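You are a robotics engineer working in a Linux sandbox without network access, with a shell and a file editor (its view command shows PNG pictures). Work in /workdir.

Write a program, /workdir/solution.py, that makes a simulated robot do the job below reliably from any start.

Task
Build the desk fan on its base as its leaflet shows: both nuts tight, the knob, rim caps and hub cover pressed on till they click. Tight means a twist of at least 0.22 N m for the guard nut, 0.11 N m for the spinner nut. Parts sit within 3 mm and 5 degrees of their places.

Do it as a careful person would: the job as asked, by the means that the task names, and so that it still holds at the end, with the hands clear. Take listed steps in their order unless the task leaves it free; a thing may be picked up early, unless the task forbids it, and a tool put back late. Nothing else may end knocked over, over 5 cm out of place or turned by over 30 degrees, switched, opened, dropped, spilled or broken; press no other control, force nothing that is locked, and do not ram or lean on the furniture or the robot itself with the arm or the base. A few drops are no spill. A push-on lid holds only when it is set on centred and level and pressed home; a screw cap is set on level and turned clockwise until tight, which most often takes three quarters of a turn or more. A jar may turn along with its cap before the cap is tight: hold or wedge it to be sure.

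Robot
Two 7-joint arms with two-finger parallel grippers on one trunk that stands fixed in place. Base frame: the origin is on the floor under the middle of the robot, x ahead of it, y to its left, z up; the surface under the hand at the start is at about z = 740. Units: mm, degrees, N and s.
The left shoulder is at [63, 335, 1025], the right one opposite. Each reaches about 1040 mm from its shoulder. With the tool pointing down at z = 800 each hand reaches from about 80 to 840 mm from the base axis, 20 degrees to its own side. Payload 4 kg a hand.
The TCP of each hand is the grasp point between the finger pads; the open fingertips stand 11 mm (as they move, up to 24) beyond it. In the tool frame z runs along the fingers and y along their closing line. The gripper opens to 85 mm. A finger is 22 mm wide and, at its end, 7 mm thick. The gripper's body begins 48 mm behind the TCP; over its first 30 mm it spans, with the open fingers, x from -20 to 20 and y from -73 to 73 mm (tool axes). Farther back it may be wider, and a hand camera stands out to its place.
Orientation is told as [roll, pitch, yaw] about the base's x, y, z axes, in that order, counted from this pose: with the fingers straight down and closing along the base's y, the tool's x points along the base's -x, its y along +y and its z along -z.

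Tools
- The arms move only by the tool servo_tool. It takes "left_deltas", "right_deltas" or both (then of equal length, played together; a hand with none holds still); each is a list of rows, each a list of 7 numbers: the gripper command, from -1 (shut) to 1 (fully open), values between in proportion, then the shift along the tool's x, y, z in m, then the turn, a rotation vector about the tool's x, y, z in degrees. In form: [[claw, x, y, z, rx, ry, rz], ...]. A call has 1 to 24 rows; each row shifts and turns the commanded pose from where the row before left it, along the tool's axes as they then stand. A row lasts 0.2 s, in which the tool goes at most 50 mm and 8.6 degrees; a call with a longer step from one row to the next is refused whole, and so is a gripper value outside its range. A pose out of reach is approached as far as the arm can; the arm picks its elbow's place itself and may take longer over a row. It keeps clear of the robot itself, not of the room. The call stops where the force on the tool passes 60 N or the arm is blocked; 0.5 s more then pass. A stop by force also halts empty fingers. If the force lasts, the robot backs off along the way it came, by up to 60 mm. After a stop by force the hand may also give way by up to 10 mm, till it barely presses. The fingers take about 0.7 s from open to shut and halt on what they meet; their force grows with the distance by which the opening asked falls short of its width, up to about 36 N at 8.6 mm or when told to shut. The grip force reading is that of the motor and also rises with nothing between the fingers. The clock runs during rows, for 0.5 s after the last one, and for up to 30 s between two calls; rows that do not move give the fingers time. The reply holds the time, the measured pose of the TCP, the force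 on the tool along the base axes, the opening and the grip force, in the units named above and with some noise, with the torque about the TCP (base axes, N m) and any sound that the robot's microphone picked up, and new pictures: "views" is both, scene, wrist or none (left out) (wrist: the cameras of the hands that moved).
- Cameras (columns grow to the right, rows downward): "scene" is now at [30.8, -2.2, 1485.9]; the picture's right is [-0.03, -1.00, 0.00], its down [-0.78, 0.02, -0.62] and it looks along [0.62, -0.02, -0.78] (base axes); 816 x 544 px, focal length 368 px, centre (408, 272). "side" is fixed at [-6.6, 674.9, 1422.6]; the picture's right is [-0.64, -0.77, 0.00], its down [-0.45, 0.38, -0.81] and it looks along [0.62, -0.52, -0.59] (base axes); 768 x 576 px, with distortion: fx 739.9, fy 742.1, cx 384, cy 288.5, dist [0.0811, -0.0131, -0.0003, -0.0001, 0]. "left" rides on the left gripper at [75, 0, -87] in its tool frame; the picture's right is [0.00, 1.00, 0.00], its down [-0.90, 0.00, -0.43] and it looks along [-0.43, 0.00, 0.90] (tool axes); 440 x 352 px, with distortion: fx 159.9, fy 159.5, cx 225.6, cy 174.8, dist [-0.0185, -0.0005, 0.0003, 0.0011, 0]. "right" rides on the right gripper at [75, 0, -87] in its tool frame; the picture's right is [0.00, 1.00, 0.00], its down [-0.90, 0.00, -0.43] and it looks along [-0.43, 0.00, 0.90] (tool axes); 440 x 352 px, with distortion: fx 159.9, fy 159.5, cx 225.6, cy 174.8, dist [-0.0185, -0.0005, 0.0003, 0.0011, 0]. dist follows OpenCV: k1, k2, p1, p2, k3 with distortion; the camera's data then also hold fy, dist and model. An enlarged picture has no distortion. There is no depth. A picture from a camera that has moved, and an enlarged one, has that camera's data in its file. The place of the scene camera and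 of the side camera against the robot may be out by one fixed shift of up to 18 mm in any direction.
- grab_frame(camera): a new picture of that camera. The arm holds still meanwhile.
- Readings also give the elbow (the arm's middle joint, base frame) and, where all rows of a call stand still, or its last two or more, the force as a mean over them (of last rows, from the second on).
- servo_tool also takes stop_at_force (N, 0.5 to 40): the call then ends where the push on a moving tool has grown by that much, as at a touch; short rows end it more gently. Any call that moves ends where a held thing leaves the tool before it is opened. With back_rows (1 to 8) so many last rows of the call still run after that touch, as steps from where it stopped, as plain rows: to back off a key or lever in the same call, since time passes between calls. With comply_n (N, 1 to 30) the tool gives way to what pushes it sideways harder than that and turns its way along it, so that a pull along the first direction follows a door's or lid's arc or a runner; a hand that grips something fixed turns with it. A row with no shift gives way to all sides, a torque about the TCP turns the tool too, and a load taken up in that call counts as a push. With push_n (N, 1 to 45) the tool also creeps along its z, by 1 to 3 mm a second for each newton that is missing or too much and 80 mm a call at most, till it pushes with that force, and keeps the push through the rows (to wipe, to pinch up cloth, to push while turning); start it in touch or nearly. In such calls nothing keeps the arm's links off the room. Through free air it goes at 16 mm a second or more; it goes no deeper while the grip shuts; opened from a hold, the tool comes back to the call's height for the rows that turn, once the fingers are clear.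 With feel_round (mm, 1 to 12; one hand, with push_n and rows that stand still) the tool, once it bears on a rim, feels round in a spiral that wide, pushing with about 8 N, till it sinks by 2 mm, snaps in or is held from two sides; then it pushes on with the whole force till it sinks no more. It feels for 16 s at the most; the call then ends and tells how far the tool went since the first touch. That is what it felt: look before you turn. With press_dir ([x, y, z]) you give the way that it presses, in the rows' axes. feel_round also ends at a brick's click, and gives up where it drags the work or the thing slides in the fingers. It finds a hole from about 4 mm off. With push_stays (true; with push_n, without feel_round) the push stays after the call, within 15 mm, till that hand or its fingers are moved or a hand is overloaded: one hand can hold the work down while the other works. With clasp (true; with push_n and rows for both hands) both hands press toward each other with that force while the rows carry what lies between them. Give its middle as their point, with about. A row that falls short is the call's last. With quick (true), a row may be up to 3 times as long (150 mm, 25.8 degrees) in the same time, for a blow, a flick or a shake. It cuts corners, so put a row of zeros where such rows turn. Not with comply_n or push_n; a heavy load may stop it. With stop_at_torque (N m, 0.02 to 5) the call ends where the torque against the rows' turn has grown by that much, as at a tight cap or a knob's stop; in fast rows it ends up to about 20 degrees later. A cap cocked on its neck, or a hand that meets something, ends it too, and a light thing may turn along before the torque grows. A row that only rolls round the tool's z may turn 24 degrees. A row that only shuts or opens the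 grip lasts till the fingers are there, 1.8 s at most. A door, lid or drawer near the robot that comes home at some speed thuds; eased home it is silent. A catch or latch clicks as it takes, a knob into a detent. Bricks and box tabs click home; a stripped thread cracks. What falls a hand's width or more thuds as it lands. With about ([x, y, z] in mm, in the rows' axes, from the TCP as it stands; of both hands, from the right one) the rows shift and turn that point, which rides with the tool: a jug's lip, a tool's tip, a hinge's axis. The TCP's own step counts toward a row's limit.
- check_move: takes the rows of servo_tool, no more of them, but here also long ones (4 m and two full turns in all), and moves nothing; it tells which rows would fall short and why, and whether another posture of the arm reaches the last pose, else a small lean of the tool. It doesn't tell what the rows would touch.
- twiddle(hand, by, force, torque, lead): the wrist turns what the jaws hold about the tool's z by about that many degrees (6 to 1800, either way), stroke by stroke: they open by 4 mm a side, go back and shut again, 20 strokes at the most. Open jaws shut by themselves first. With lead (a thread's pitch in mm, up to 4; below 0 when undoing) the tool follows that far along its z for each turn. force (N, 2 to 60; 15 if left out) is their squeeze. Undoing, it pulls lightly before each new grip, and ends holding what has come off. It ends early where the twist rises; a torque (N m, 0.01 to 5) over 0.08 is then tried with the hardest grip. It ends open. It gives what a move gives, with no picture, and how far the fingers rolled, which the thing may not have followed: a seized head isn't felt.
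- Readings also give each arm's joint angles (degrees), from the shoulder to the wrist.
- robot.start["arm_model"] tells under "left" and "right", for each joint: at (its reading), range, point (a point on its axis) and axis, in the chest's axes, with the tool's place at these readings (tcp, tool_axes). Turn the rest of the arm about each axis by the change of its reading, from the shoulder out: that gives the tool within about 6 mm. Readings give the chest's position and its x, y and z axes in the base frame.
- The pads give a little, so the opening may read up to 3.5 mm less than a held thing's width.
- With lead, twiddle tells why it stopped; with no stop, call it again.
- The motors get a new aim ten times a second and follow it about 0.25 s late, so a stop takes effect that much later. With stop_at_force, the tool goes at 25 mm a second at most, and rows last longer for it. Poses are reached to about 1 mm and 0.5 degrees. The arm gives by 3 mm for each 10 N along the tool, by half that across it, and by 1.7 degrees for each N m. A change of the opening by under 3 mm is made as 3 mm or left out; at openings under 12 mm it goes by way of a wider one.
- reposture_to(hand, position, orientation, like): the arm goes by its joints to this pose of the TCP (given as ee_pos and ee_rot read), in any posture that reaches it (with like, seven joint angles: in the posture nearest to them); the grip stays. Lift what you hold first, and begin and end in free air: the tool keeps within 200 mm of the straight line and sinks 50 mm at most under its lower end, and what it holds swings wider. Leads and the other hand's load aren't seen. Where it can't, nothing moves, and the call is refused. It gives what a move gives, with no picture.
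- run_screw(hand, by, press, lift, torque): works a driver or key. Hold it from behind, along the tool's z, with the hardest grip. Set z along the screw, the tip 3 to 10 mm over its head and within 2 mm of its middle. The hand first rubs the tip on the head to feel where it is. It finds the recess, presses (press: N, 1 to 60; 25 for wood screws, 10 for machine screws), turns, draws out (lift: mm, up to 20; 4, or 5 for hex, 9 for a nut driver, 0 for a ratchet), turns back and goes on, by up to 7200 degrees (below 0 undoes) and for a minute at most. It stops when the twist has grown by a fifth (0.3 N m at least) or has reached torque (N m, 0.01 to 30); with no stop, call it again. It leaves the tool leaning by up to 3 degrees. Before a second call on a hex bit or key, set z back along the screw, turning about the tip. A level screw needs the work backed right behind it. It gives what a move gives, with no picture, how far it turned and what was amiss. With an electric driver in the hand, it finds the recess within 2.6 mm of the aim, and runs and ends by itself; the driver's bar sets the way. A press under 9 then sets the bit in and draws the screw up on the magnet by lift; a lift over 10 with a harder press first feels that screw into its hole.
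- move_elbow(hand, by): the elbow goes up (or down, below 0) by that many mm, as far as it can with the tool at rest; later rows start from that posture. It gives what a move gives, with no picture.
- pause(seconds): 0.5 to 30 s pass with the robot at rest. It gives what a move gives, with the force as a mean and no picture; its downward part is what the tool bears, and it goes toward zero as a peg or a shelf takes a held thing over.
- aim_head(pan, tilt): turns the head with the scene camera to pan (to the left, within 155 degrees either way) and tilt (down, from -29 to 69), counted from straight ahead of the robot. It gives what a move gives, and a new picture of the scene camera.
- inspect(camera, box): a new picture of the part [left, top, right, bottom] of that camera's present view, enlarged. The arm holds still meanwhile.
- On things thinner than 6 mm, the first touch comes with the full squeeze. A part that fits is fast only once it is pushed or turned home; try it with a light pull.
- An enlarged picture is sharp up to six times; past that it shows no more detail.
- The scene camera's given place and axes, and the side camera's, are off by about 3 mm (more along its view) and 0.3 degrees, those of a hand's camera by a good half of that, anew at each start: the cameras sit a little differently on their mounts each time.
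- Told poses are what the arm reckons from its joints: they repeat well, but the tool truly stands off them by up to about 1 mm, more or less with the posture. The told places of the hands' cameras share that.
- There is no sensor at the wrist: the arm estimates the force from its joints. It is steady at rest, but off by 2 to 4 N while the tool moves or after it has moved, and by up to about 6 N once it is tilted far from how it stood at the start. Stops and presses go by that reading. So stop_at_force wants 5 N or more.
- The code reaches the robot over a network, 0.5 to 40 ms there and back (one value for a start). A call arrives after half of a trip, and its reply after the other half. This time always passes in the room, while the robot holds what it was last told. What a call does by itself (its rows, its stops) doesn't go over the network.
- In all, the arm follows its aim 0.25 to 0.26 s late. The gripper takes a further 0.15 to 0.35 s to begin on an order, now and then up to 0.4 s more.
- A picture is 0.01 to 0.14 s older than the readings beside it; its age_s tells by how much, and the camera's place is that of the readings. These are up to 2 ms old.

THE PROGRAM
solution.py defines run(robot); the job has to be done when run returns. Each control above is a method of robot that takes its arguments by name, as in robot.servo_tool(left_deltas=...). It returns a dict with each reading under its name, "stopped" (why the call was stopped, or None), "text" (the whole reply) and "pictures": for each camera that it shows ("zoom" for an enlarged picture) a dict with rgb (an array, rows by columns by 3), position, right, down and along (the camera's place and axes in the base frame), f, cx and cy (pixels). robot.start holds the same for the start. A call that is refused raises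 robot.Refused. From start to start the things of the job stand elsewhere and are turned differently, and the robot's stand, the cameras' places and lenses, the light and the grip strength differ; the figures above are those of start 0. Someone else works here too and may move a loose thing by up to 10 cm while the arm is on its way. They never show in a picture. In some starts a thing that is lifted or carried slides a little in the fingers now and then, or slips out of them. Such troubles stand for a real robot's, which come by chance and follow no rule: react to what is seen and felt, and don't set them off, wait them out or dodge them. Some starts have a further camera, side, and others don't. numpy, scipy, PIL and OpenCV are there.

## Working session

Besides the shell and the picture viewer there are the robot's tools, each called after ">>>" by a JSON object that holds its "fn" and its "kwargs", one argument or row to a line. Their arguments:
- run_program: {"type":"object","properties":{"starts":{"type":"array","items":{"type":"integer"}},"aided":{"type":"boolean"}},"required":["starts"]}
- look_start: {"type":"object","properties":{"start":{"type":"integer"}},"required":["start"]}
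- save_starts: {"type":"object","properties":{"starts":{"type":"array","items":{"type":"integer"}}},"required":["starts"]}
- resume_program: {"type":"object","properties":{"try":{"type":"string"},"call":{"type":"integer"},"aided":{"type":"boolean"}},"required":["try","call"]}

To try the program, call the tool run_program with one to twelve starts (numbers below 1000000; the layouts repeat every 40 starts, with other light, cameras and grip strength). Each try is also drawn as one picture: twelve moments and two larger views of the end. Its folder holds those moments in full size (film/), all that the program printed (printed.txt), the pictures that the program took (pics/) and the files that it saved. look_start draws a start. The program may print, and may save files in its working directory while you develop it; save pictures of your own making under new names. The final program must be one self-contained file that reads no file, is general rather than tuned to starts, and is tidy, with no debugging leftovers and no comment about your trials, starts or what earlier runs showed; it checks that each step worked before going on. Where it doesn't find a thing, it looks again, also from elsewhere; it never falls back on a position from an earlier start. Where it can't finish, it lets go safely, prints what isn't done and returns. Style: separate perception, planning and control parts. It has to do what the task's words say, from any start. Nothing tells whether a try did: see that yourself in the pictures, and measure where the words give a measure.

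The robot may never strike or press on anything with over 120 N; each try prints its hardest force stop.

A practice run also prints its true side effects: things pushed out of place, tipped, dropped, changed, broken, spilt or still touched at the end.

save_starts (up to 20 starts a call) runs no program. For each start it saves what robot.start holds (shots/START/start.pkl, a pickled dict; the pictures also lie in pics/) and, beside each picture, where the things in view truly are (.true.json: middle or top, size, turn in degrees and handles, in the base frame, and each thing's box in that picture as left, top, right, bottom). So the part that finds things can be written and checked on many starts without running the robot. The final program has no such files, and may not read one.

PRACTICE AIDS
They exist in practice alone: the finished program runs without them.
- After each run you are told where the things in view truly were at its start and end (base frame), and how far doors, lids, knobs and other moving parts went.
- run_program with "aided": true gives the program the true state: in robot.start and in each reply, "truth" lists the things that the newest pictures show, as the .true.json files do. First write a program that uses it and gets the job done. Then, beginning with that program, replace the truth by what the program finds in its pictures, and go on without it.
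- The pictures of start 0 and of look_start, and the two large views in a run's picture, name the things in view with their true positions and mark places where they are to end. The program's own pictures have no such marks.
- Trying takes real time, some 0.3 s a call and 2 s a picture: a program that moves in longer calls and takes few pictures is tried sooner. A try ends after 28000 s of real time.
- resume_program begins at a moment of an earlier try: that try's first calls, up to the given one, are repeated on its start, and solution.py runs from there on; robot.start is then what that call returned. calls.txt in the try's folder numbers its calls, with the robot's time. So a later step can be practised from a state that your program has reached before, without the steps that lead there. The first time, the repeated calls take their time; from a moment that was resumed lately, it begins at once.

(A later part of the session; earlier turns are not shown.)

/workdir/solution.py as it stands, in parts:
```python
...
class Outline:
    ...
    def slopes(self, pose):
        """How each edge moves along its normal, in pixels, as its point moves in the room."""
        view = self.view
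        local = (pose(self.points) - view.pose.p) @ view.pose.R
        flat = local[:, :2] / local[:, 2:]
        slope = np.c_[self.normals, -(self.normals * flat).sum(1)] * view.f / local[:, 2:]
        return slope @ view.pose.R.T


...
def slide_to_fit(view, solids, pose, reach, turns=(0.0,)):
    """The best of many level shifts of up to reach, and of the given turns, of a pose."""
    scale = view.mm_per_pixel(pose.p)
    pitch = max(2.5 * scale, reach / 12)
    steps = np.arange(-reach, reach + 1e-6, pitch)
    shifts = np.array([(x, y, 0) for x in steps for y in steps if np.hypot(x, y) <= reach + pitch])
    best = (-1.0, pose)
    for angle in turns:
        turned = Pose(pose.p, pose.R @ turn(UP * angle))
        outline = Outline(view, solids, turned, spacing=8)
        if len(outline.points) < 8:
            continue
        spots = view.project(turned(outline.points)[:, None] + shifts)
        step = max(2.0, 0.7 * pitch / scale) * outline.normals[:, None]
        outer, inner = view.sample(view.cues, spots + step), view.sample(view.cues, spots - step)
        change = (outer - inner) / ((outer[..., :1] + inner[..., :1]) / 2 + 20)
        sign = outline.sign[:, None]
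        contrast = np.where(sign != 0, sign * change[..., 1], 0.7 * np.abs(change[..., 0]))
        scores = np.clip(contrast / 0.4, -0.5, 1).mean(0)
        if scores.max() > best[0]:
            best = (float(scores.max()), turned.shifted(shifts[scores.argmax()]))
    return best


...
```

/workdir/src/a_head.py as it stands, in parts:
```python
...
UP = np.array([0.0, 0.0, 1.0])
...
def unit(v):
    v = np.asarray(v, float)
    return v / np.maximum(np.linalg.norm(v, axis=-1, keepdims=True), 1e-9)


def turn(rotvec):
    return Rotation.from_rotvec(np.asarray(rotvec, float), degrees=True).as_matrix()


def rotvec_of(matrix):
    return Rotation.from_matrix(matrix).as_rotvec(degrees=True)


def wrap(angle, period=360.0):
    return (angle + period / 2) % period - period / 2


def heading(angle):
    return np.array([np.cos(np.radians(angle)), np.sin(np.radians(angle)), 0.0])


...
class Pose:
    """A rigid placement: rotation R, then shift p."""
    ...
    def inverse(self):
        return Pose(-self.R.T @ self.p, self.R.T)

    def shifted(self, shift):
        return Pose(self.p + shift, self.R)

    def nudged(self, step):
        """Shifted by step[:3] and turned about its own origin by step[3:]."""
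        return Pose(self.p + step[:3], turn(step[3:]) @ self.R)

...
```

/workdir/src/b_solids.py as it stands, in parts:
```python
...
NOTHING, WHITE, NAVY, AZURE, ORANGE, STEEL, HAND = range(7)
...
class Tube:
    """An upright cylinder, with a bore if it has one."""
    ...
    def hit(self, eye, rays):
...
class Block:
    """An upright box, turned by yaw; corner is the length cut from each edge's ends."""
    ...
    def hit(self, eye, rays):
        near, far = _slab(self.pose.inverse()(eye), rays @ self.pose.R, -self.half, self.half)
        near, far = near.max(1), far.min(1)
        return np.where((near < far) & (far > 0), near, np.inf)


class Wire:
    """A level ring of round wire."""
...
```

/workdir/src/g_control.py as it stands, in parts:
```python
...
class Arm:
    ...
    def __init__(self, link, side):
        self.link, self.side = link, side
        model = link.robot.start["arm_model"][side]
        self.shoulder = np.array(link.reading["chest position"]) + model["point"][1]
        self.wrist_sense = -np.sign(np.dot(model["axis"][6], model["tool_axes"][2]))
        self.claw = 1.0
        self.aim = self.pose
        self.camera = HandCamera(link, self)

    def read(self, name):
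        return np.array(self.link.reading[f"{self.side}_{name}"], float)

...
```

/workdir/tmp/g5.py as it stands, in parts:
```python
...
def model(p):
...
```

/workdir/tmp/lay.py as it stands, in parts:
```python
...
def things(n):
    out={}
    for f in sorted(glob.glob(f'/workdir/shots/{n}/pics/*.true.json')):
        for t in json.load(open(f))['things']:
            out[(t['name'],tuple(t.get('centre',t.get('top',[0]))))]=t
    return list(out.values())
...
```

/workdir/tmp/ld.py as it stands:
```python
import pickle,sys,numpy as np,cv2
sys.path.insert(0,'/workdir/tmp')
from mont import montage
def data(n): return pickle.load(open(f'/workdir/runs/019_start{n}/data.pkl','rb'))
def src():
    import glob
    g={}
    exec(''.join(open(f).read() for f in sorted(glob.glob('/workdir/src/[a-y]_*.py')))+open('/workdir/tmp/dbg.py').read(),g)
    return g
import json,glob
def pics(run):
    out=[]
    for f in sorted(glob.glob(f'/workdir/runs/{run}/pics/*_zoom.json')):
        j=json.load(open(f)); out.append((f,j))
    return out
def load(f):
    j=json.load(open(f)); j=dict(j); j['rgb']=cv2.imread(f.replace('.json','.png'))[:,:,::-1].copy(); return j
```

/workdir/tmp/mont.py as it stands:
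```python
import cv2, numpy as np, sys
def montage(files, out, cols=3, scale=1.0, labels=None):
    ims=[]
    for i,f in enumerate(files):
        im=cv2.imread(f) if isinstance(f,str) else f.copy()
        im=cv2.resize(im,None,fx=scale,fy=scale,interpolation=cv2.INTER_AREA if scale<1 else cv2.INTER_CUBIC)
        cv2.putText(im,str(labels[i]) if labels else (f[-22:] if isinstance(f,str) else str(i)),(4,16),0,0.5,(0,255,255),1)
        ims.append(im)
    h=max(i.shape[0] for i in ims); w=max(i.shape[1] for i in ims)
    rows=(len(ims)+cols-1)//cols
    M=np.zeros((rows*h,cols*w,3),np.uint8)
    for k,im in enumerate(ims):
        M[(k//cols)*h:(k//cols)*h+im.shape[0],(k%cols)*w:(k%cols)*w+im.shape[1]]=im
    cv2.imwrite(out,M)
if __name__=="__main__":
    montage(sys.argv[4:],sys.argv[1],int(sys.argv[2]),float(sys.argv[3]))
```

View /workdir/tmp/m.png

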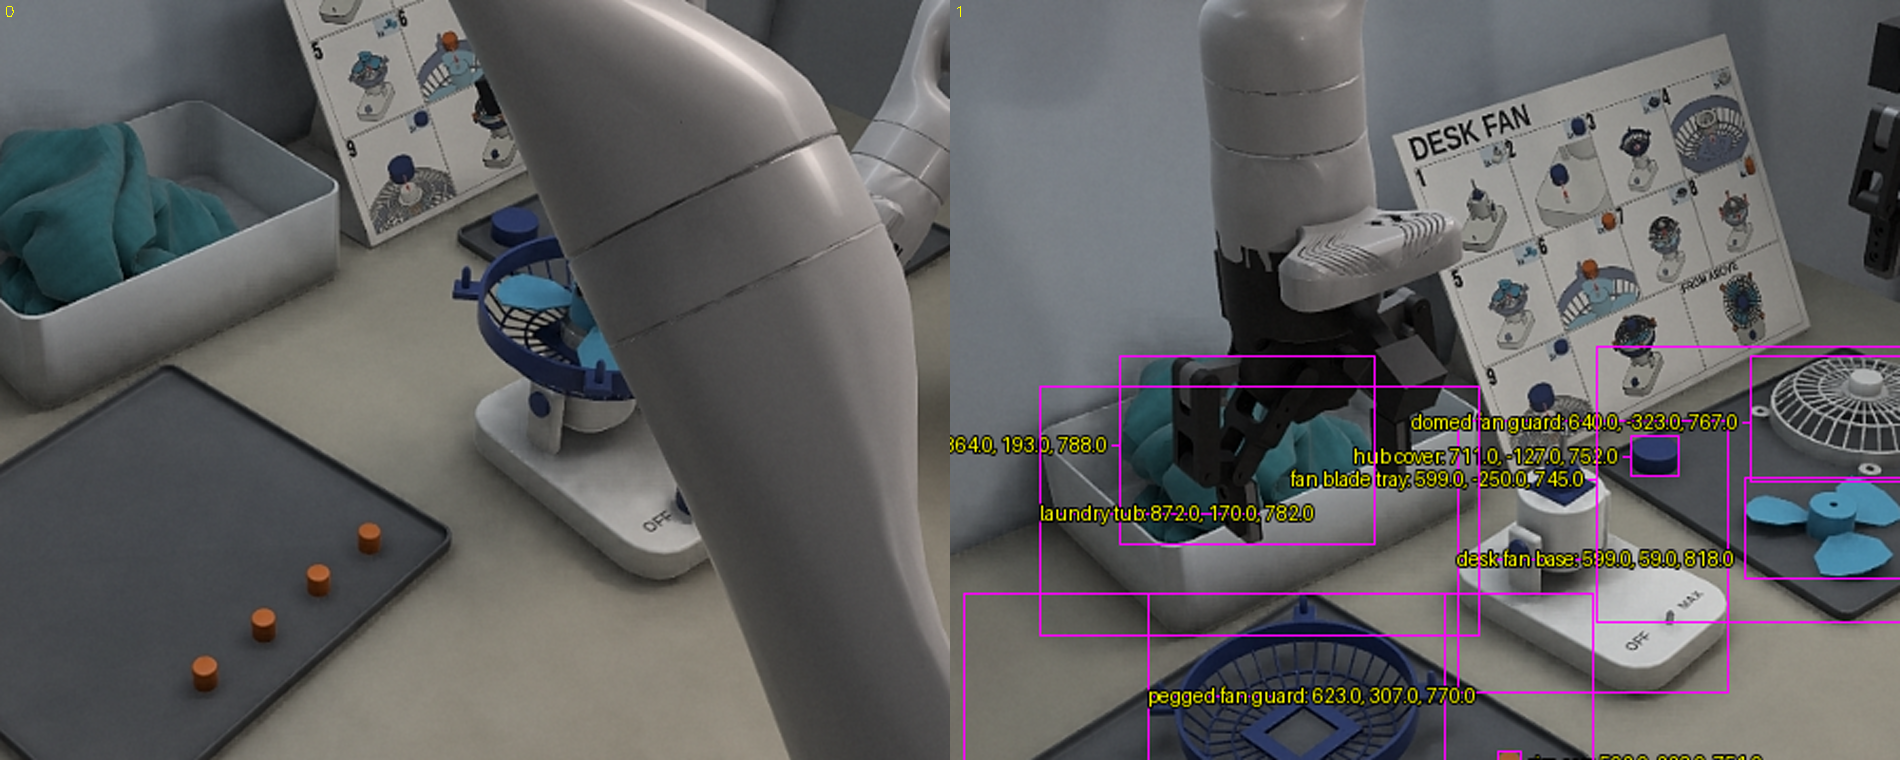

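```bash
cd /workdir
cat > src/c_parts.py <<'EOF'


class Part:
    """What is known of a part.

    solids: its shape. veil: the space that its fine wires fill. marks: rings (tone, height,
    inner and outer radius, wanted or not) by which it is spotted from afar. period: it looks
    the same after this turn, 0 if round. width: the opening that holds it. tips: the height
    of the fingertips over its foot. holds: where on it the fingers can close; on its axis if None.
    """

    def __init__(self, name, solids, marks, radius, height, width, tips=2.5, period=0.0,
                 veil=(), holds=None):
        self.name, self.solids, self.marks = name, solids, marks
        self.cover = list(solids) + list(veil)
        self.radius, self.height, self.period = radius, height, period
        self.width, self.tips, self.holds = width, tips, holds

    def bounds(self, pose, margin=6.0):
        """Points round the part, to frame a picture."""
        return pose([heading(angle) * (self.radius + margin) + UP * z
                     for angle in range(0, 360, 30) for z in (0, self.height)])


def _plug(name, tone, radius, height, width, bore=0.0, rounding=1.2):
    outside = (radius + 3, radius + 7, False)
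    marks = [(tone, height, bore and bore + 2, radius - 1.5, True),
             (tone, height, *outside), (tone, 0, *outside)]
    marks.append((tone, height, 0, bore - 5, False) if bore else (tone, 2, 0, radius - 3, True))
    solids = [Tube(tone, radius, 0, height, bore, rounding=rounding)]
    return Part(name, solids, marks, radius, height, width)


def _veil(radius, z):
    return Tube(NOTHING, radius, z, z + 0.5, sharp=False)


PEG_CIRCLE = 90.0
PEG_ANGLES = (45, 135, 225, 315)
SPINDLE = np.array([105.4, 0.0, 0.0])
PLATE = Block(WHITE, (96.5, 61.5), 0, 28.2, at=(31.2, 0), rounding=1.5, corner=30)

BASE = Part(
    "base",
    [PLATE,
     Tube(STEEL, 3, 28, 38.5, at=SPINDLE, rounding=2),
     Tube(WHITE, 32.6, 45, 100.3, rounding=2),
     Block(WHITE, (15, 5), 28, 86, at=(0, 43), sharp=False),
     Block(WHITE, (15, 5), 28, 86, at=(0, -43), sharp=False),
     Block(NAVY, (9, 52), 62, 80, sharp=False),
     Block(NAVY, (18.1, 18.1), 100, 101.8, rounding=0.3),
     Tube(NAVY, 13.75, 101.8, 117.6, rounding=1.5),
     Tube(STEEL, 6, 117.6, 121),
     Tube(STEEL, 3, 121, 156.5, rounding=1)],
    [(NAVY, 104, 0, 15, True), (WHITE, 100, 26, 31, True), (WHITE, 28, 48, 58, True)],
    radius=135, height=157, width=27.0, tips=105, period=360)

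REAR_GUARD = Part(
    "pegged guard",
    [Tube(NAVY, 81.1, 18, 36, bore=77.9), Wire(NAVY, 47, 2.3, 1), Wire(NAVY, 64, 2.3, 1),
     *[Block(NAVY, (5.75, 30), 0, 4, at=heading(a) * 24.25, yaw=a) for a in (0, 90, 180, 270)],
     *[Block(NAVY, (9, 7.8), 30, 36, at=heading(a) * 89, yaw=a, rounding=0.5) for a in PEG_ANGLES],
     *[Tube(NAVY, 2.9, 36, 51.3, at=heading(a) * PEG_CIRCLE, rounding=2) for a in PEG_ANGLES]],
    [(NAVY, 27, 77, 82, True), (NAVY, 3, 26, 29, True), (NAVY, 36, 104, 112, False)],
    radius=98, height=52, width=4.7, tips=21, period=90, veil=[_veil(78, 0)],
    holds=[Pose.level(heading(a) * 79.4, a + side) for a in range(0, 360, 90) for side in (90, -90)])

DOME = Part(
    "domed guard",
    [Tube(WHITE, 81, 0, 16, bore=77.7), Wire(WHITE, 40, 33, 1), Wire(WHITE, 62, 33, 1),
     Tube(WHITE, 21, 32, 34), Tube(WHITE, 14.2, 34, 47, rounding=0.5),
     *[Tube(WHITE, 9.4, 0, 6, 3.5, heading(a) * PEG_CIRCLE, 0.5) for a in PEG_ANGLES]],
    [(WHITE, 14, 77, 81, True), (WHITE, 47, 0, 12, True), (WHITE, 8, 106, 114, False)],
    radius=100, height=47, width=30.1, tips=36, period=90, veil=[_veil(78, 15), _veil(64, 31)])

PROPELLER = Part(
    "propeller",
    [Tube(AZURE, 18.9, 0, 26, bore=3.25, rounding=0.5), Tube(AZURE, 70, 1, 13, sharp=False)],
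    [(AZURE, 26, 6, 17, True), (AZURE, 8, 40, 62, True), (AZURE, 8, 76, 100, False)],
    radius=70, height=26, width=38.1, tips=15.5)

KNOB = _plug("knob", NAVY, 13.9, 16, 27.6)
GUARD_NUT = _plug("guard nut", WHITE, 23.1, 12.6, 45.6, bore=14.4, rounding=0.5)
SPINNER = _plug("spinner nut", ORANGE, 12.9, 15, 25.7)
RIM_CAP = _plug("rim cap", ORANGE, 7.5, 15.2, 14.9)
HUB_COVER = _plug("hub cover", NAVY, 20.9, 17.1, 41.2)


def fingertip(opening):
    """How far the fingertips stand beyond the TCP."""
    return float(np.sqrt(57.0 ** 2 - ((opening - 11) / 2) ** 2) - 32.3)


def hand_solids(opening):
    """The gripper in the tool frame as its camera sees it, a little oversize."""
    tip, half = fingertip(opening), opening / 2
    solids = [Block(HAND, (22, 45), -90, -44, sharp=False)]
    for side in (1, -1):
        solids += [
            Block(HAND, (12, 6), tip - 38, tip + 0.7, at=(0, side * (half + 5.3)), sharp=False),
            Block(HAND, (15, 12), tip - 45, tip - 14, at=(0, side * (half + 15)), sharp=False),
            Block(HAND, (21, 35), -80, tip - 40, at=(0, side * (half + 33)), sharp=False)]
    return solids
EOF
python3 - <<'EOF'
s=open('/workdir/src/b_solids.py').read()
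s=s.rstrip('\n')+'''


def first_hit(eye, rays, things):
    """Distance to, and tone of, the nearest solid along each ray. things: (solids, pose) pairs."""
    depth, tone = np.full(len(rays), np.inf), np.full(len(rays), NOTHING)
    for solids, pose in things:
        start, local = pose.inverse()(eye), rays @ pose.R
        for solid in solids:
            distance = solid.hit(start, local)
            nearer = distance < depth
            depth[nearer], tone[nearer] = distance[nearer], solid.tone
    return depth, tone
'''
open('/workdir/src/b_solids.py','w').write(s)
EOF
cat > src/d_fit.py <<'EOF'


# ============================================================================
# Perception, fine: fitting a part's outline to the edges in pictures
# ============================================================================

BLUENESS = np.array([0, 0, 1, 1, -1, 0, 0])      # sign of blue minus red, by tone


def camera_pose(picture):
    u, _, vt = np.linalg.svd(np.stack([picture[k] for k in ("right", "down", "along")], 1))
    return Pose(picture["position"], u @ vt)


class View:
    """An undistorted picture, its camera, and the robot's own parts that stand in it."""

    def __init__(self, picture, mount, gains, screens=()):
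        self.picture, self.screens = picture, list(screens)
        self.told = camera_pose(picture)
        self.pose = self.told @ mount
        self.f = picture["f"]
        self.centre = np.array([picture["cx"], picture["cy"]]) - 0.5
        self.rgb = cv2.GaussianBlur(picture["rgb"].astype(np.float32), (0, 0), 0.8)
        self.rgb *= np.float32(gains)
        self.size = np.array(self.rgb.shape[1::-1])
        self.cues = np.dstack([self.rgb.mean(2), self.rgb[..., 2] - self.rgb[..., 0]])

    def project(self, points):
        local = (points - self.pose.p) @ self.pose.R
        return local[..., :2] / np.maximum(local[..., 2:], 1.0) * self.f + self.centre

    def rays(self, pixels):
        flat = (pixels - self.centre) / self.f
        return unit(np.c_[flat, np.ones(len(flat))] @ self.pose.R.T)

    def shows(self, pixels, margin=0):
        return ((pixels >= margin) & (pixels < self.size - 1 - margin)).all(-1)

    def mm_per_pixel(self, point):
        return max((point - self.pose.p) @ self.pose.R[:, 2], 30.0) / self.f

    def sample(self, image, pixels):
        pixels = pixels.astype(np.float32)
        return cv2.remap(image, pixels[..., 0], pixels[..., 1], cv2.INTER_LINEAR,
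                         borderMode=cv2.BORDER_REPLICATE)


class Model:
    """Parts that move as one, as (part, place in the model), and other parts near them."""

    def __init__(self, members, near=()):
        self.members, self.near = list(members), list(near)

    @staticmethod
    def of(part, near=()):
        return Model([(part, Pose())], near)


def _visible_edges(view, solids, pose, screens, spacing):
    """Outline points that stand out in a view, their normals in it, and the sign of each step."""
    scale = view.mm_per_pixel(pose.p)
    eye = pose.inverse()(view.pose.p)
    points, outward = [], []
    for solid in solids:
        if solid.sharp:
            for p, along, out, rounding in solid.outline(eye, scale * spacing):
                across = unit(np.cross(along, p - eye))
                across *= np.where((across * out).sum(1) < 0, -1, 1)[:, None]
                points.append(p + rounding * across)
                outward.append(across)
    points, outward = np.concatenate(points), np.concatenate(outward)
    pixels = view.project(pose(points))
    inside = view.shows(pixels, 3)
    points, outward, pixels = points[inside], outward[inside], pixels[inside]
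    normals = unit(view.project(pose(points + 0.1 * outward)) - pixels)

    sides = np.r_[pixels - 1.5 * normals, pixels + max(1.5, 0.7 / scale) * normals]
    depths, tones = first_hit(view.pose.p, view.rays(sides), [(solids, pose)] + screens)
    inner_depth, outer_depth = depths.reshape(2, -1) - np.linalg.norm(points - eye, axis=1)
    inner, outer = tones.reshape(2, -1)
    seen = (np.abs(inner_depth) < 8) & (outer_depth > -2) & (inner != HAND) & (outer != HAND)
    stands_out = (outer_depth > 4) & ((inner != NAVY) | (outer != NAVY))
    keep = seen & ((inner != outer) | stands_out)
    return points[keep], normals[keep], np.sign(BLUENESS[outer] - BLUENESS[inner])[keep]


class Outline:
    """The edge points of a model that a view should show."""

    def __init__(self, view, model, pose, spacing=4.0):
        placed = [(part, pose @ local) for part, local in model.members] + model.near
        pieces = []
        for index, (part, local) in enumerate(model.members):
            screens = [(other.cover, at) for k, (other, at) in enumerate(placed) if k != index]
            points, normals, sign = _visible_edges(
                view, part.solids, pose @ local, screens + view.screens, spacing)
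            pieces.append((local(points), normals, sign))
        self.view = view
        self.points, self.normals, self.sign = map(np.concatenate, zip(*pieces))

    def steps(self, spots, width):
        """The steps in brightness and in blueness across each edge at these pixels."""
        across = width * self.normals[:, None]
        outer = self.view.sample(self.view.cues, spots + across)
        inner = self.view.sample(self.view.cues, spots - across)
        sign = self.sign[:, None]
        change = outer - inner
        step = np.where(sign != 0, sign * change[..., 1], 0.8 * np.abs(change[..., 0]))
        return step, (outer[..., 0] + inner[..., 0]) / 2 + 20

    def find(self, pose, reach):
        """Offsets to the nearest strong edges along the normals, and their strengths."""
        offsets = np.arange(-reach, reach + 0.01, 0.5)
        pixels = self.view.project(pose(self.points))
        step, level = self.steps(pixels[:, None] + offsets[:, None] * self.normals[:, None], 1.2)
        contrast = step / level.mean(1, keepdims=True)
        best = (contrast * (1 - 0.4 * (offsets / reach) ** 2)).argmax(1)
        best = np.clip(best, 1, len(offsets) - 2)
        a, b, c = (contrast[np.arange(len(best)), best + k] for k in (-1, 0, 1))
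        found = (b > 0.045) & (b >= a - 0.02) & (b >= c - 0.02)
        fraction = np.clip(0.5 * (a - c) / np.minimum(a - 2 * b + c, -1e-6), -1, 1)
        return offsets[best] + 0.5 * fraction, np.where(found, np.minimum(b / 0.2, 1), 0)

    def slopes(self, pose):
        """How each edge moves along its normal, in pixels, as its point moves in the room."""
        view = self.view
        local = (pose(self.points) - view.pose.p) @ view.pose.R
        flat = local[:, :2] / local[:, 2:]
        slope = np.c_[self.normals, -(self.normals * flat).sum(1)] * view.f / local[:, 2:]
        return slope @ view.pose.R.T

    def evidence(self, pose, reach):
        """Offsets and weights of the edges; a view counts as about 30 free points."""
        offsets, strength = self.find(pose, reach)
        weights = strength / (1 + (offsets / (0.4 * reach)) ** 2) ** 2
        return offsets, weights * min(1.0, 30 / max(weights.sum(), 1e-6)) / 0.5 ** 2


def slide_to_fit(view, model, pose, reach, turns=(0.0,)):
    """The best of many level shifts of up to reach, and of the given turns, of a pose."""
    scale = view.mm_per_pixel(pose.p)
    pitch = max(min(2.5 * scale, 2.0), reach / 12)
    steps = pitch * np.arange(-12, 13)
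    shifts = np.array([(x, y, 0) for x in steps for y in steps if np.hypot(x, y) <= reach + pitch])
    best_score, best = -1.0, pose
    for angle in turns:
        turned = Pose(pose.p, pose.R @ turn(UP * angle))
        outline = Outline(view, model, turned, spacing=8)
        if len(outline.points) >= 8:
            spots = view.project(turned(outline.points)[:, None] + shifts)
            step, level = outline.steps(spots, max(2.0, 0.7 * pitch / scale))
            scores = np.clip(step / level / 0.4, -0.5, 1).mean(0)
            if scores.max() > best_score:
                best_score, best = scores.max(), turned.shifted(shifts[scores.argmax()])
    return best


def fit_pose(views, model, pose, spread, reaches=(7, 5, 4, 3, 2.5, 2.5)):
    """Refines a pose; also gives the share of the outline that is found in place.

    spread: how far the pose may be off in x, y, z and about these axes.
    """
    start, stiffness = pose, 1 / np.square(spread)
    for index, reach in enumerate(reaches):
        if index % 2 == 0:
            outlines = [Outline(view, model, pose) for view in views]
            outlines = [outline for outline in outlines if len(outline.points) >= 8]
        if not outlines:
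            return start, 0.0
        moved = np.r_[pose.p - start.p, rotvec_of(pose.R @ start.R.T)]
        matrix, vector = np.diag(stiffness), -stiffness * moved
        for outline in outlines:
            offsets, weights = outline.evidence(pose, reach)
            slope = outline.slopes(pose)
            rows = np.c_[slope, np.radians(np.cross(outline.points @ pose.R.T, slope))]
            matrix += rows.T @ (rows * weights[:, None])
            vector += rows.T @ (weights * offsets)
        pose = pose.nudged(np.linalg.solve(matrix, vector))
    offsets, strength = np.concatenate([o.find(pose, 4) for o in outlines], axis=1)
    return pose, float(((np.abs(offsets) < 2) & (strength > 0)).mean())


def fit_mount(views, model, pose, reaches=(9, 7, 5, 4, 3, 2.5, 2.5)):
    """How a hand's camera truly sits, from views of one upright thing from several sides."""
    stiffness = 1 / np.square([50, 50, 0.1, 0.02, 0.02, 10, 1.5, 1.5, 2.0, 0.15, 0.15, 0.15])
    start, mount = pose, np.zeros(6)
    for reach in reaches:
        moved = np.r_[pose.p - start.p, rotvec_of(pose.R @ start.R.T), mount]
        matrix, vector = np.diag(stiffness), -stiffness * moved
        for view in views:
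            view.pose = view.told @ Pose().nudged(mount)
            outline = Outline(view, model, pose)
            if not len(outline.points):
                continue
            offsets, weights = outline.evidence(pose, reach)
            slope, points = outline.slopes(pose), pose(outline.points)
            rows = np.c_[slope, np.radians(np.cross(points - pose.p, slope)), -slope @ view.told.R,
                         -np.radians(np.cross(points - view.pose.p, slope)) @ view.told.R]
            matrix += 0.1 * rows.T @ (rows * weights[:, None])
            vector += 0.1 * rows.T @ (weights * offsets)
        step = np.linalg.solve(matrix, vector)
        pose, mount = pose.nudged(step[:6]), mount + step[6:]
    return Pose().nudged(mount), pose
EOF
cat > src/e_survey.py <<'EOF'


# ============================================================================
# Perception, coarse: a plan of the table, and spotting parts on it by their tones
# ============================================================================

TABLE_Z, TRAY_Z, RIM_Z, CLUTTER_Z = 740.0, 744.0, 751.0, 1010.0
TABLE_TINT = np.array([1.02, 1.0, 0.905])
CELL = 2.0
PLAN = np.dstack(np.meshgrid(np.arange(160, 960, CELL), np.arange(-700, 700, CELL), indexing="ij"))


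def plan_points(z):
    return np.dstack([PLAN, np.full(PLAN.shape[:2], float(z))])


def plan_cells(points):
    cells = np.round((np.asarray(points)[..., :2] - PLAN[0, 0]) / CELL).astype(int)
    cells = np.clip(cells, 0, np.array(PLAN.shape[:2]) - 1)
    return cells[..., 0], cells[..., 1]


def grown(mask, by):
    """A mask of the plan, wider by so many mm all round; narrower if below 0."""
    if by < 0:
        return ~grown(~mask, -by)
    return cv2.distanceTransform(np.uint8(~mask), cv2.DIST_L2, 5) * CELL <= by


def ramp(values, zero, one):
    return np.clip((values - zero) / (one - zero), 0, 1)


def colour_gains(view, points):
    """Gains that take a camera's colour cast out, from points that are mostly bare table."""
    pixels = view.project(points)
    pixels = np.round(pixels[view.shows(pixels)]).astype(int)
    if len(pixels) < 100:
        return np.ones(3)
    colours = view.picture["rgb"][pixels[:, 1], pixels[:, 0]].astype(float)
    order = np.argsort(colours.sum(1))
    table = np.median(colours[order[len(order) // 2:len(order) * 4 // 5]], axis=0) + 1
    return TABLE_TINT * table.mean() / table


def level_cut(view, z):
    """The picture laid out on the level z: log brightness, blueness, greenness, and what shows."""
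    pixels = view.project(plan_points(z))
    red, green, blue = np.moveaxis(np.log(view.sample(view.rgb, pixels) + 6), 2, 0)
    return (red + green + blue) / 3, blue - red, green - (red + blue) / 2, view.shows(pixels)


def daylight(light, bare):
    """The brightness that the bare table has, or would have, in each cell."""
    weight = np.float32(bare) + 1e-4
    small = [cv2.GaussianBlur(cv2.resize(m, None, fx=0.1, fy=0.1, interpolation=cv2.INTER_AREA),
                              (0, 0), 4) for m in (light * weight, weight)]
    return cv2.resize(small[0] / small[1], light.shape[::-1])


class Table:
    """A plan of the table from an overview: bare top, trays, and the area where parts may lie."""

    def __init__(self, view):
        light, blue, _, shown = level_cut(view, TABLE_Z)
        self.bare = self._bare_top(light, blue, shown)
        self.floor = np.full(light.shape, TABLE_Z)
        trays = self._trays(view, daylight(light, self.bare))
        self.floor[grown(trays, 1)] = RIM_Z
        self.floor[grown(trays, -5)] = TRAY_Z
        self.trays = trays
        self.area = ndimage.binary_fill_holes(grown(grown(self.bare | trays, 90), -88))
        self.floor[~self.area] = CLUTTER_Z

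    @staticmethod
    def _bare_top(light, blue, shown):
        """The largest even, table-coloured stretch."""
        smooth = cv2.GaussianBlur(light, (0, 0), 0.8)
        even = cv2.morphologyEx(smooth, cv2.MORPH_GRADIENT, np.ones((3, 3), np.uint8)) < 0.07
        tinted = np.abs(cv2.GaussianBlur(blue, (0, 0), 2) + 0.12) < 0.09
        labels, count = ndimage.label(grown(even & tinted & shown, -4))
        if not count:
            return shown
        return grown(labels == np.bincount(labels[labels > 0]).argmax(), 6)

    @staticmethod
    def _trays(view, daylight_level):
        """Dark grey oblongs, taken where both their foot and their rim are dark in the picture."""
        dark = True
        for z in (TABLE_Z, RIM_Z):
            light, blue, _, shown = level_cut(view, z)
            dark = dark & shown & (light < daylight_level - 0.3) & (blue > -0.06) & (blue < 0.3)
        labels, count = ndimage.label(grown(grown(dark, -6), 6))
        trays = np.zeros(dark.shape, np.uint8)
        for label in range(1, count + 1):
            cells = np.argwhere(labels == label)[:, ::-1]
            if len(cells) * CELL ** 2 > 15000:
                box = cv2.minAreaRect(np.float32(cells))
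                if 200 < min(box[1]) * CELL and max(box[1]) * CELL < 420:
                    cv2.fillConvexPoly(trays, np.int32(np.round(cv2.boxPoints(box))), 1)
        return trays > 0

    def height(self, points):
        return self.floor[plan_cells(points)]

    def ground(self, point):
        """The height at which a thing stands here."""
        return TRAY_Z if self.trays[plan_cells(point)] else TABLE_Z

    def on_edge(self, part, point):
        """Whether a part here may lie across a tray's rim."""
        under = self.trays[plan_cells(point + [heading(a) * (part.radius - 8) * 0.9
                                               for a in range(0, 360, 20)])]
        return bool(under.any() and not under.all())


class Spotter:
    """Spots parts in one view of the table, by rings of their tones."""

    def __init__(self, view, table):
        self.view, self.table, self.cuts = view, table, {}
        light, _, _, shown = level_cut(view, TABLE_Z)
        self.daylight = daylight(light, table.bare & shown)

    def tone(self, tone, z):
        """How surely the picture shows this tone over each cell, at the level z."""
        if z not in self.cuts:
            self.cuts[z] = level_cut(self.view, z)
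        light, blue, green, shown = self.cuts[z]
        light = light - self.daylight
        if tone == ORANGE:
            return shown * ramp(blue, -0.35, -0.65)
        if tone == WHITE:
            return shown * ramp(light, -0.05, 0.15) * ramp(np.abs(blue), 0.4, 0.25) \
                * np.maximum(ramp(blue, -0.11, -0.07), ramp(light, 0.12, 0.25))
        cold = shown * ramp(blue, 0.15, 0.4)
        if tone == NAVY:
            return cold * ramp(green, 0.04, -0.03)
        return cold * ramp(green, -0.01, 0.05) * ramp(light, -0.75, -0.5)

    def scores(self, part):
        score = np.float32(self.table.area)
        for tone, z, inner, outer, wanted in part.marks:
            steps = np.arange(-outer // CELL, outer // CELL + 2) * CELL
            steps = steps[np.abs(steps) <= outer]
            distance = np.hypot(*np.meshgrid(steps, steps))
            ring = np.float32((distance >= inner) & (distance <= outer))
            share = cv2.filter2D(np.float32(self.tone(tone, TRAY_Z + z)), -1, ring / ring.sum())
            score = score * (share if wanted else ramp(share, 1.0, 0.0))
        return score

    def spot(self, part, known, count=1):
        """Up to count places where the part seems to stand, best first, beside the known things."""
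        score, found = self.scores(part), []
        screens = [(other.cover, pose) for other, pose in known] + self.view.screens
        eye = self.view.pose.p
        for _ in range(count + 12):
            cell = np.unravel_index(score.argmax(), score.shape)
            if score[cell] < 0.12 or len(found) == count:
                break
            point = np.r_[PLAN[cell], self.table.ground(PLAN[cell])]
            sight = unit(point + UP * part.marks[0][1] - eye)
            if np.isinf(first_hit(eye, sight[None], screens)[0][0]):
                found.append((float(score[cell]), Pose(point)))
            score[np.linalg.norm(PLAN - PLAN[cell], axis=2) < min(1.8 * part.radius, 60)] = 0
        return found
EOF
cat > tmp/dbg.py <<'EOF'


def overlay(view, model, pose, name=None, scale=1.5):
    o=Outline(view,model,pose)
    im=cv2.resize((255*np.clip(view.rgb[:,:,::-1]/255.,0,1)**0.7).astype(np.uint8),None,fx=scale,fy=scale,interpolation=cv2.INTER_CUBIC)
    if len(o.points):
        off,st=o.find(pose,4)
        for u,d,s in zip(view.project(pose(o.points)),off,st):
            cv2.circle(im,tuple(np.round(((u+.5)*scale-.5)*16).astype(int)),14,(0,255,0) if s>0 and abs(d)<2 else (0,0,255),-1,cv2.LINE_AA,4)
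    if name: cv2.imwrite(name+'.jpg',im)
    return im
def show(p): return f"{p.p.round(1)} yaw {p.yaw:.1f} tilt {p.tilt:.1f}"
TRUE_NAMES={'base':'desk fan base','pegged guard':'pegged fan guard','propeller':'fan propeller','domed guard':'domed fan guard','knob':'fan speed knob'}
def true_poses(things,part):
    out=[]
    for t in things:
        if t['name']==TRUE_NAMES.get(part.name,part.name):
            p=np.r_[t['centre'][:2],t['foot_top_z'][0]]; yaw=t['yaw']
            if part is BASE: yaw-=90; p=p-31*heading(yaw)
            if part is PROPELLER: p=p-8*heading(yaw)
            out.append(Pose.level(p,yaw))
    return out
EOF
cat > tmp/r3.py <<'EOF'
import sys,time; sys.path.insert(0,'/workdir/tmp')
from ld import *
from lay import things
globals().update(src())
np.set_printoptions(precision=0,suppress=True,linewidth=200)
ims=[]
for n in range(12):
    t0=time.time()
    d=data(n); pic=d['over']['pic']; v=View(pic,Pose(),np.ones(3))
    g=colour_gains(v,plan_points(TABLE_Z)[70:290:4,70:-70:4].reshape(-1,3)); v=View(pic,Pose(),g)
    tb=Table(v); sp=Spotter(v,tb); known=[]; out=[]
    for part,c in ((BASE,1),(REAR_GUARD,1),(DOME,1),(PROPELLER,1),(HUB_COVER,1),(GUARD_NUT,1),(KNOB,1),(SPINNER,1),(RIM_CAP,4)):
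        f=sp.spot(part,known,c+1); tp=true_poses(things(n),part)
        if part is BASE and f:
            p=slide_to_fit(v,Model.of(BASE),f[0][1],8,range(0,360,8)); p,s=fit_pose([v],Model.of(BASE),p,(9,9,.1,.01,.01,5),(3,3,2,2)); f[0]=(f[0][0],p); off=tp[0].p-p.p; out.append(f'yaw {wrap(p.yaw-tp[0].yaw):.1f} s{s:.2f} off{off[:2]}')
        known+=[(part,p) for s,p in f[:c]]
        e=max([min(np.linalg.norm((p.p+off-q.p)[:2]) for q in tp) for s,p in f[:c]],default=-1)
        out.append(f"{part.name[:4]} {min([s for s,p in f[:c]],default=0):.2f}/{f[c][0] if len(f)>c else 0:.2f} e{e:.0f}")
    print(n,' | '.join(out),round(time.time()-t0,1))
    im=np.clip(v.sample(v.rgb,v.project(plan_points(744)))[:,:,::-1],0,255).astype(np.uint8).copy()
    im[tb.floor==RIM_Z]=(0,0,255); im[~tb.area]//=2; im[tb.bare,1]=170
    for part,p in known: cv2.circle(im,tuple(int(c) for c in plan_cells(p.p))[::-1],int(part.radius/2) if part is not BASE else 5,(0,255,255),1)
    ims.append(im[::-1,::-1].copy())
montage(ims,'tmp/m.png',3,0.9)
EOF
OMP_NUM_THREADS=1 python3 tmp/r3.py
```

```text
0 yaw -179.9 s0.77 off[-11.  -9.] | base 0.59/0.00 e0 | pegg 0.99/0.19 e6 | dome 0.70/0.34 e5 | prop 0.57/0.21 e6 | hub  0.44/0.44 e614 | guar 0.76/0.23 e8 | knob 0.24/0.18 e289 | spin 0.49/0.47 e8 | rim  0.63/0.17 e8 1.4
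1 yaw -0.4 s0.91 off[-2.  9.] | base 0.65/0.00 e0 | pegg 0.99/0.17 e2 | dome 0.79/0.39 e4 | prop 0.57/0.21 e3 | hub  0.47/0.33 e5 | guar 0.76/0.33 e5 | knob 0.58/0.00 e9 | spin 0.50/0.48 e6 | rim  0.65/0.00 e6 1.3
2 yaw 0.6 s0.87 off[-13.   5.] | base 0.62/0.00 e0 | pegg 0.99/0.21 e4 | dome 0.67/0.40 e6 | prop 0.40/0.00 e4 | hub  0.46/0.31 e8 | guar 0.78/0.36 e5 | knob 0.58/0.25 e9 | spin 0.49/0.45 e6 | rim  0.62/0.00 e6 1.2
3 yaw -0.7 s0.78 off[-17.  13.] | base 0.56/0.00 e0 | pegg 0.99/0.17 e4 | dome 0.73/0.69 e8 | prop 0.58/0.21 e8 | hub  0.47/0.30 e7 | guar 0.77/0.33 e4 | knob 0.58/0.00 e6 | spin 0.47/0.44 e6 | rim  0.61/0.13 e6 1.3
4 yaw 0.1 s0.87 off[-10.  -7.] | base 0.60/0.00 e0 | pegg 0.99/0.15 e3 | dome 0.85/0.34 e3 | prop 0.57/0.16 e5 | hub  0.48/0.32 e4 | guar 0.76/0.26 e3 | knob 0.58/0.00 e8 | spin 0.49/0.48 e3 | rim  0.64/0.15 e5 1.3
5 yaw 2.2 s0.79 off[-17.  -0.] | base 0.55/0.00 e0 | pegg 0.99/0.20 e4 | dome 0.71/0.51 e5 | prop 0.58/0.24 e4 | hub  0.46/0.41 e4 | guar 0.81/0.35 e4 | knob 0.50/0.00 e5 | spin 0.49/0.42 e3 | rim  0.62/0.00 e4 1.2
6 yaw -0.3 s0.81 off[ 1. -0.] | base 0.59/0.00 e0 | pegg 1.00/0.19 e3 | dome 0.71/0.41 e4 | prop 0.57/0.19 e5 | hub  0.47/0.33 e3 | guar 0.79/0.32 e1 | knob 0.59/0.00 e5 | spin 0.49/0.44 e3 | rim  0.62/0.00 e4 1.3
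7 yaw -178.1 s0.72 off[-11.  -4.] | base 0.66/0.00 e0 | pegg 0.97/0.21 e3 | dome 0.77/0.36 e5 | prop 0.58/0.20 e5 | hub  0.48/0.33 e6 | guar 0.78/0.35 e5 | knob 0.55/0.15 e6 | spin 0.52/0.43 e5 | rim  0.65/0.00 e5 1.3
8 yaw 2.2 s0.82 off[ 3. -7.] | base 0.62/0.00 e0 | pegg 0.99/0.16 e3 | dome 0.79/0.27 e1 | prop 0.52/0.00 e7 | hub  0.49/0.44 e4 | guar 0.76/0.24 e3 | knob 0.53/0.00 e3 | spin 0.49/0.48 e2 | rim  0.63/0.13 e4 1.3
9 yaw 179.8 s0.75 off[-8.  8.] | base 0.64/0.15 e0 | pegg 1.00/0.21 e4 | dome 0.66/0.58 e5 | prop 0.58/0.23 e6 | hub  0.46/0.33 e4 | guar 0.78/0.34 e4 | knob 0.58/0.00 e9 | spin 0.49/0.42 e4 | rim  0.62/0.00 e7 1.3
10 yaw 3.1 s0.77 off[ 2. -1.] | base 0.63/0.00 e0 | pegg 0.99/0.16 e3 | dome 0.90/0.37 e3 | prop 0.56/0.19 e3 | hub  0.48/0.32 e3 | guar 0.74/0.30 e5 | knob 0.58/0.00 e5 | spin 0.50/0.49 e4 | rim  0.64/0.18 e5 1.2
11 yaw -0.1 s0.87 off[-12.  -3.] | base 0.56/0.00 e0 | pegg 0.99/0.18 e3 | dome 0.76/0.37 e6 | prop 0.57/0.19 e5 | hub  0.47/0.42 e4 | guar 0.77/0.36 e1 | knob 0.52/0.00 e3 | spin 0.49/0.49 e1 | rim  0.64/0.17 e4 1.3
```

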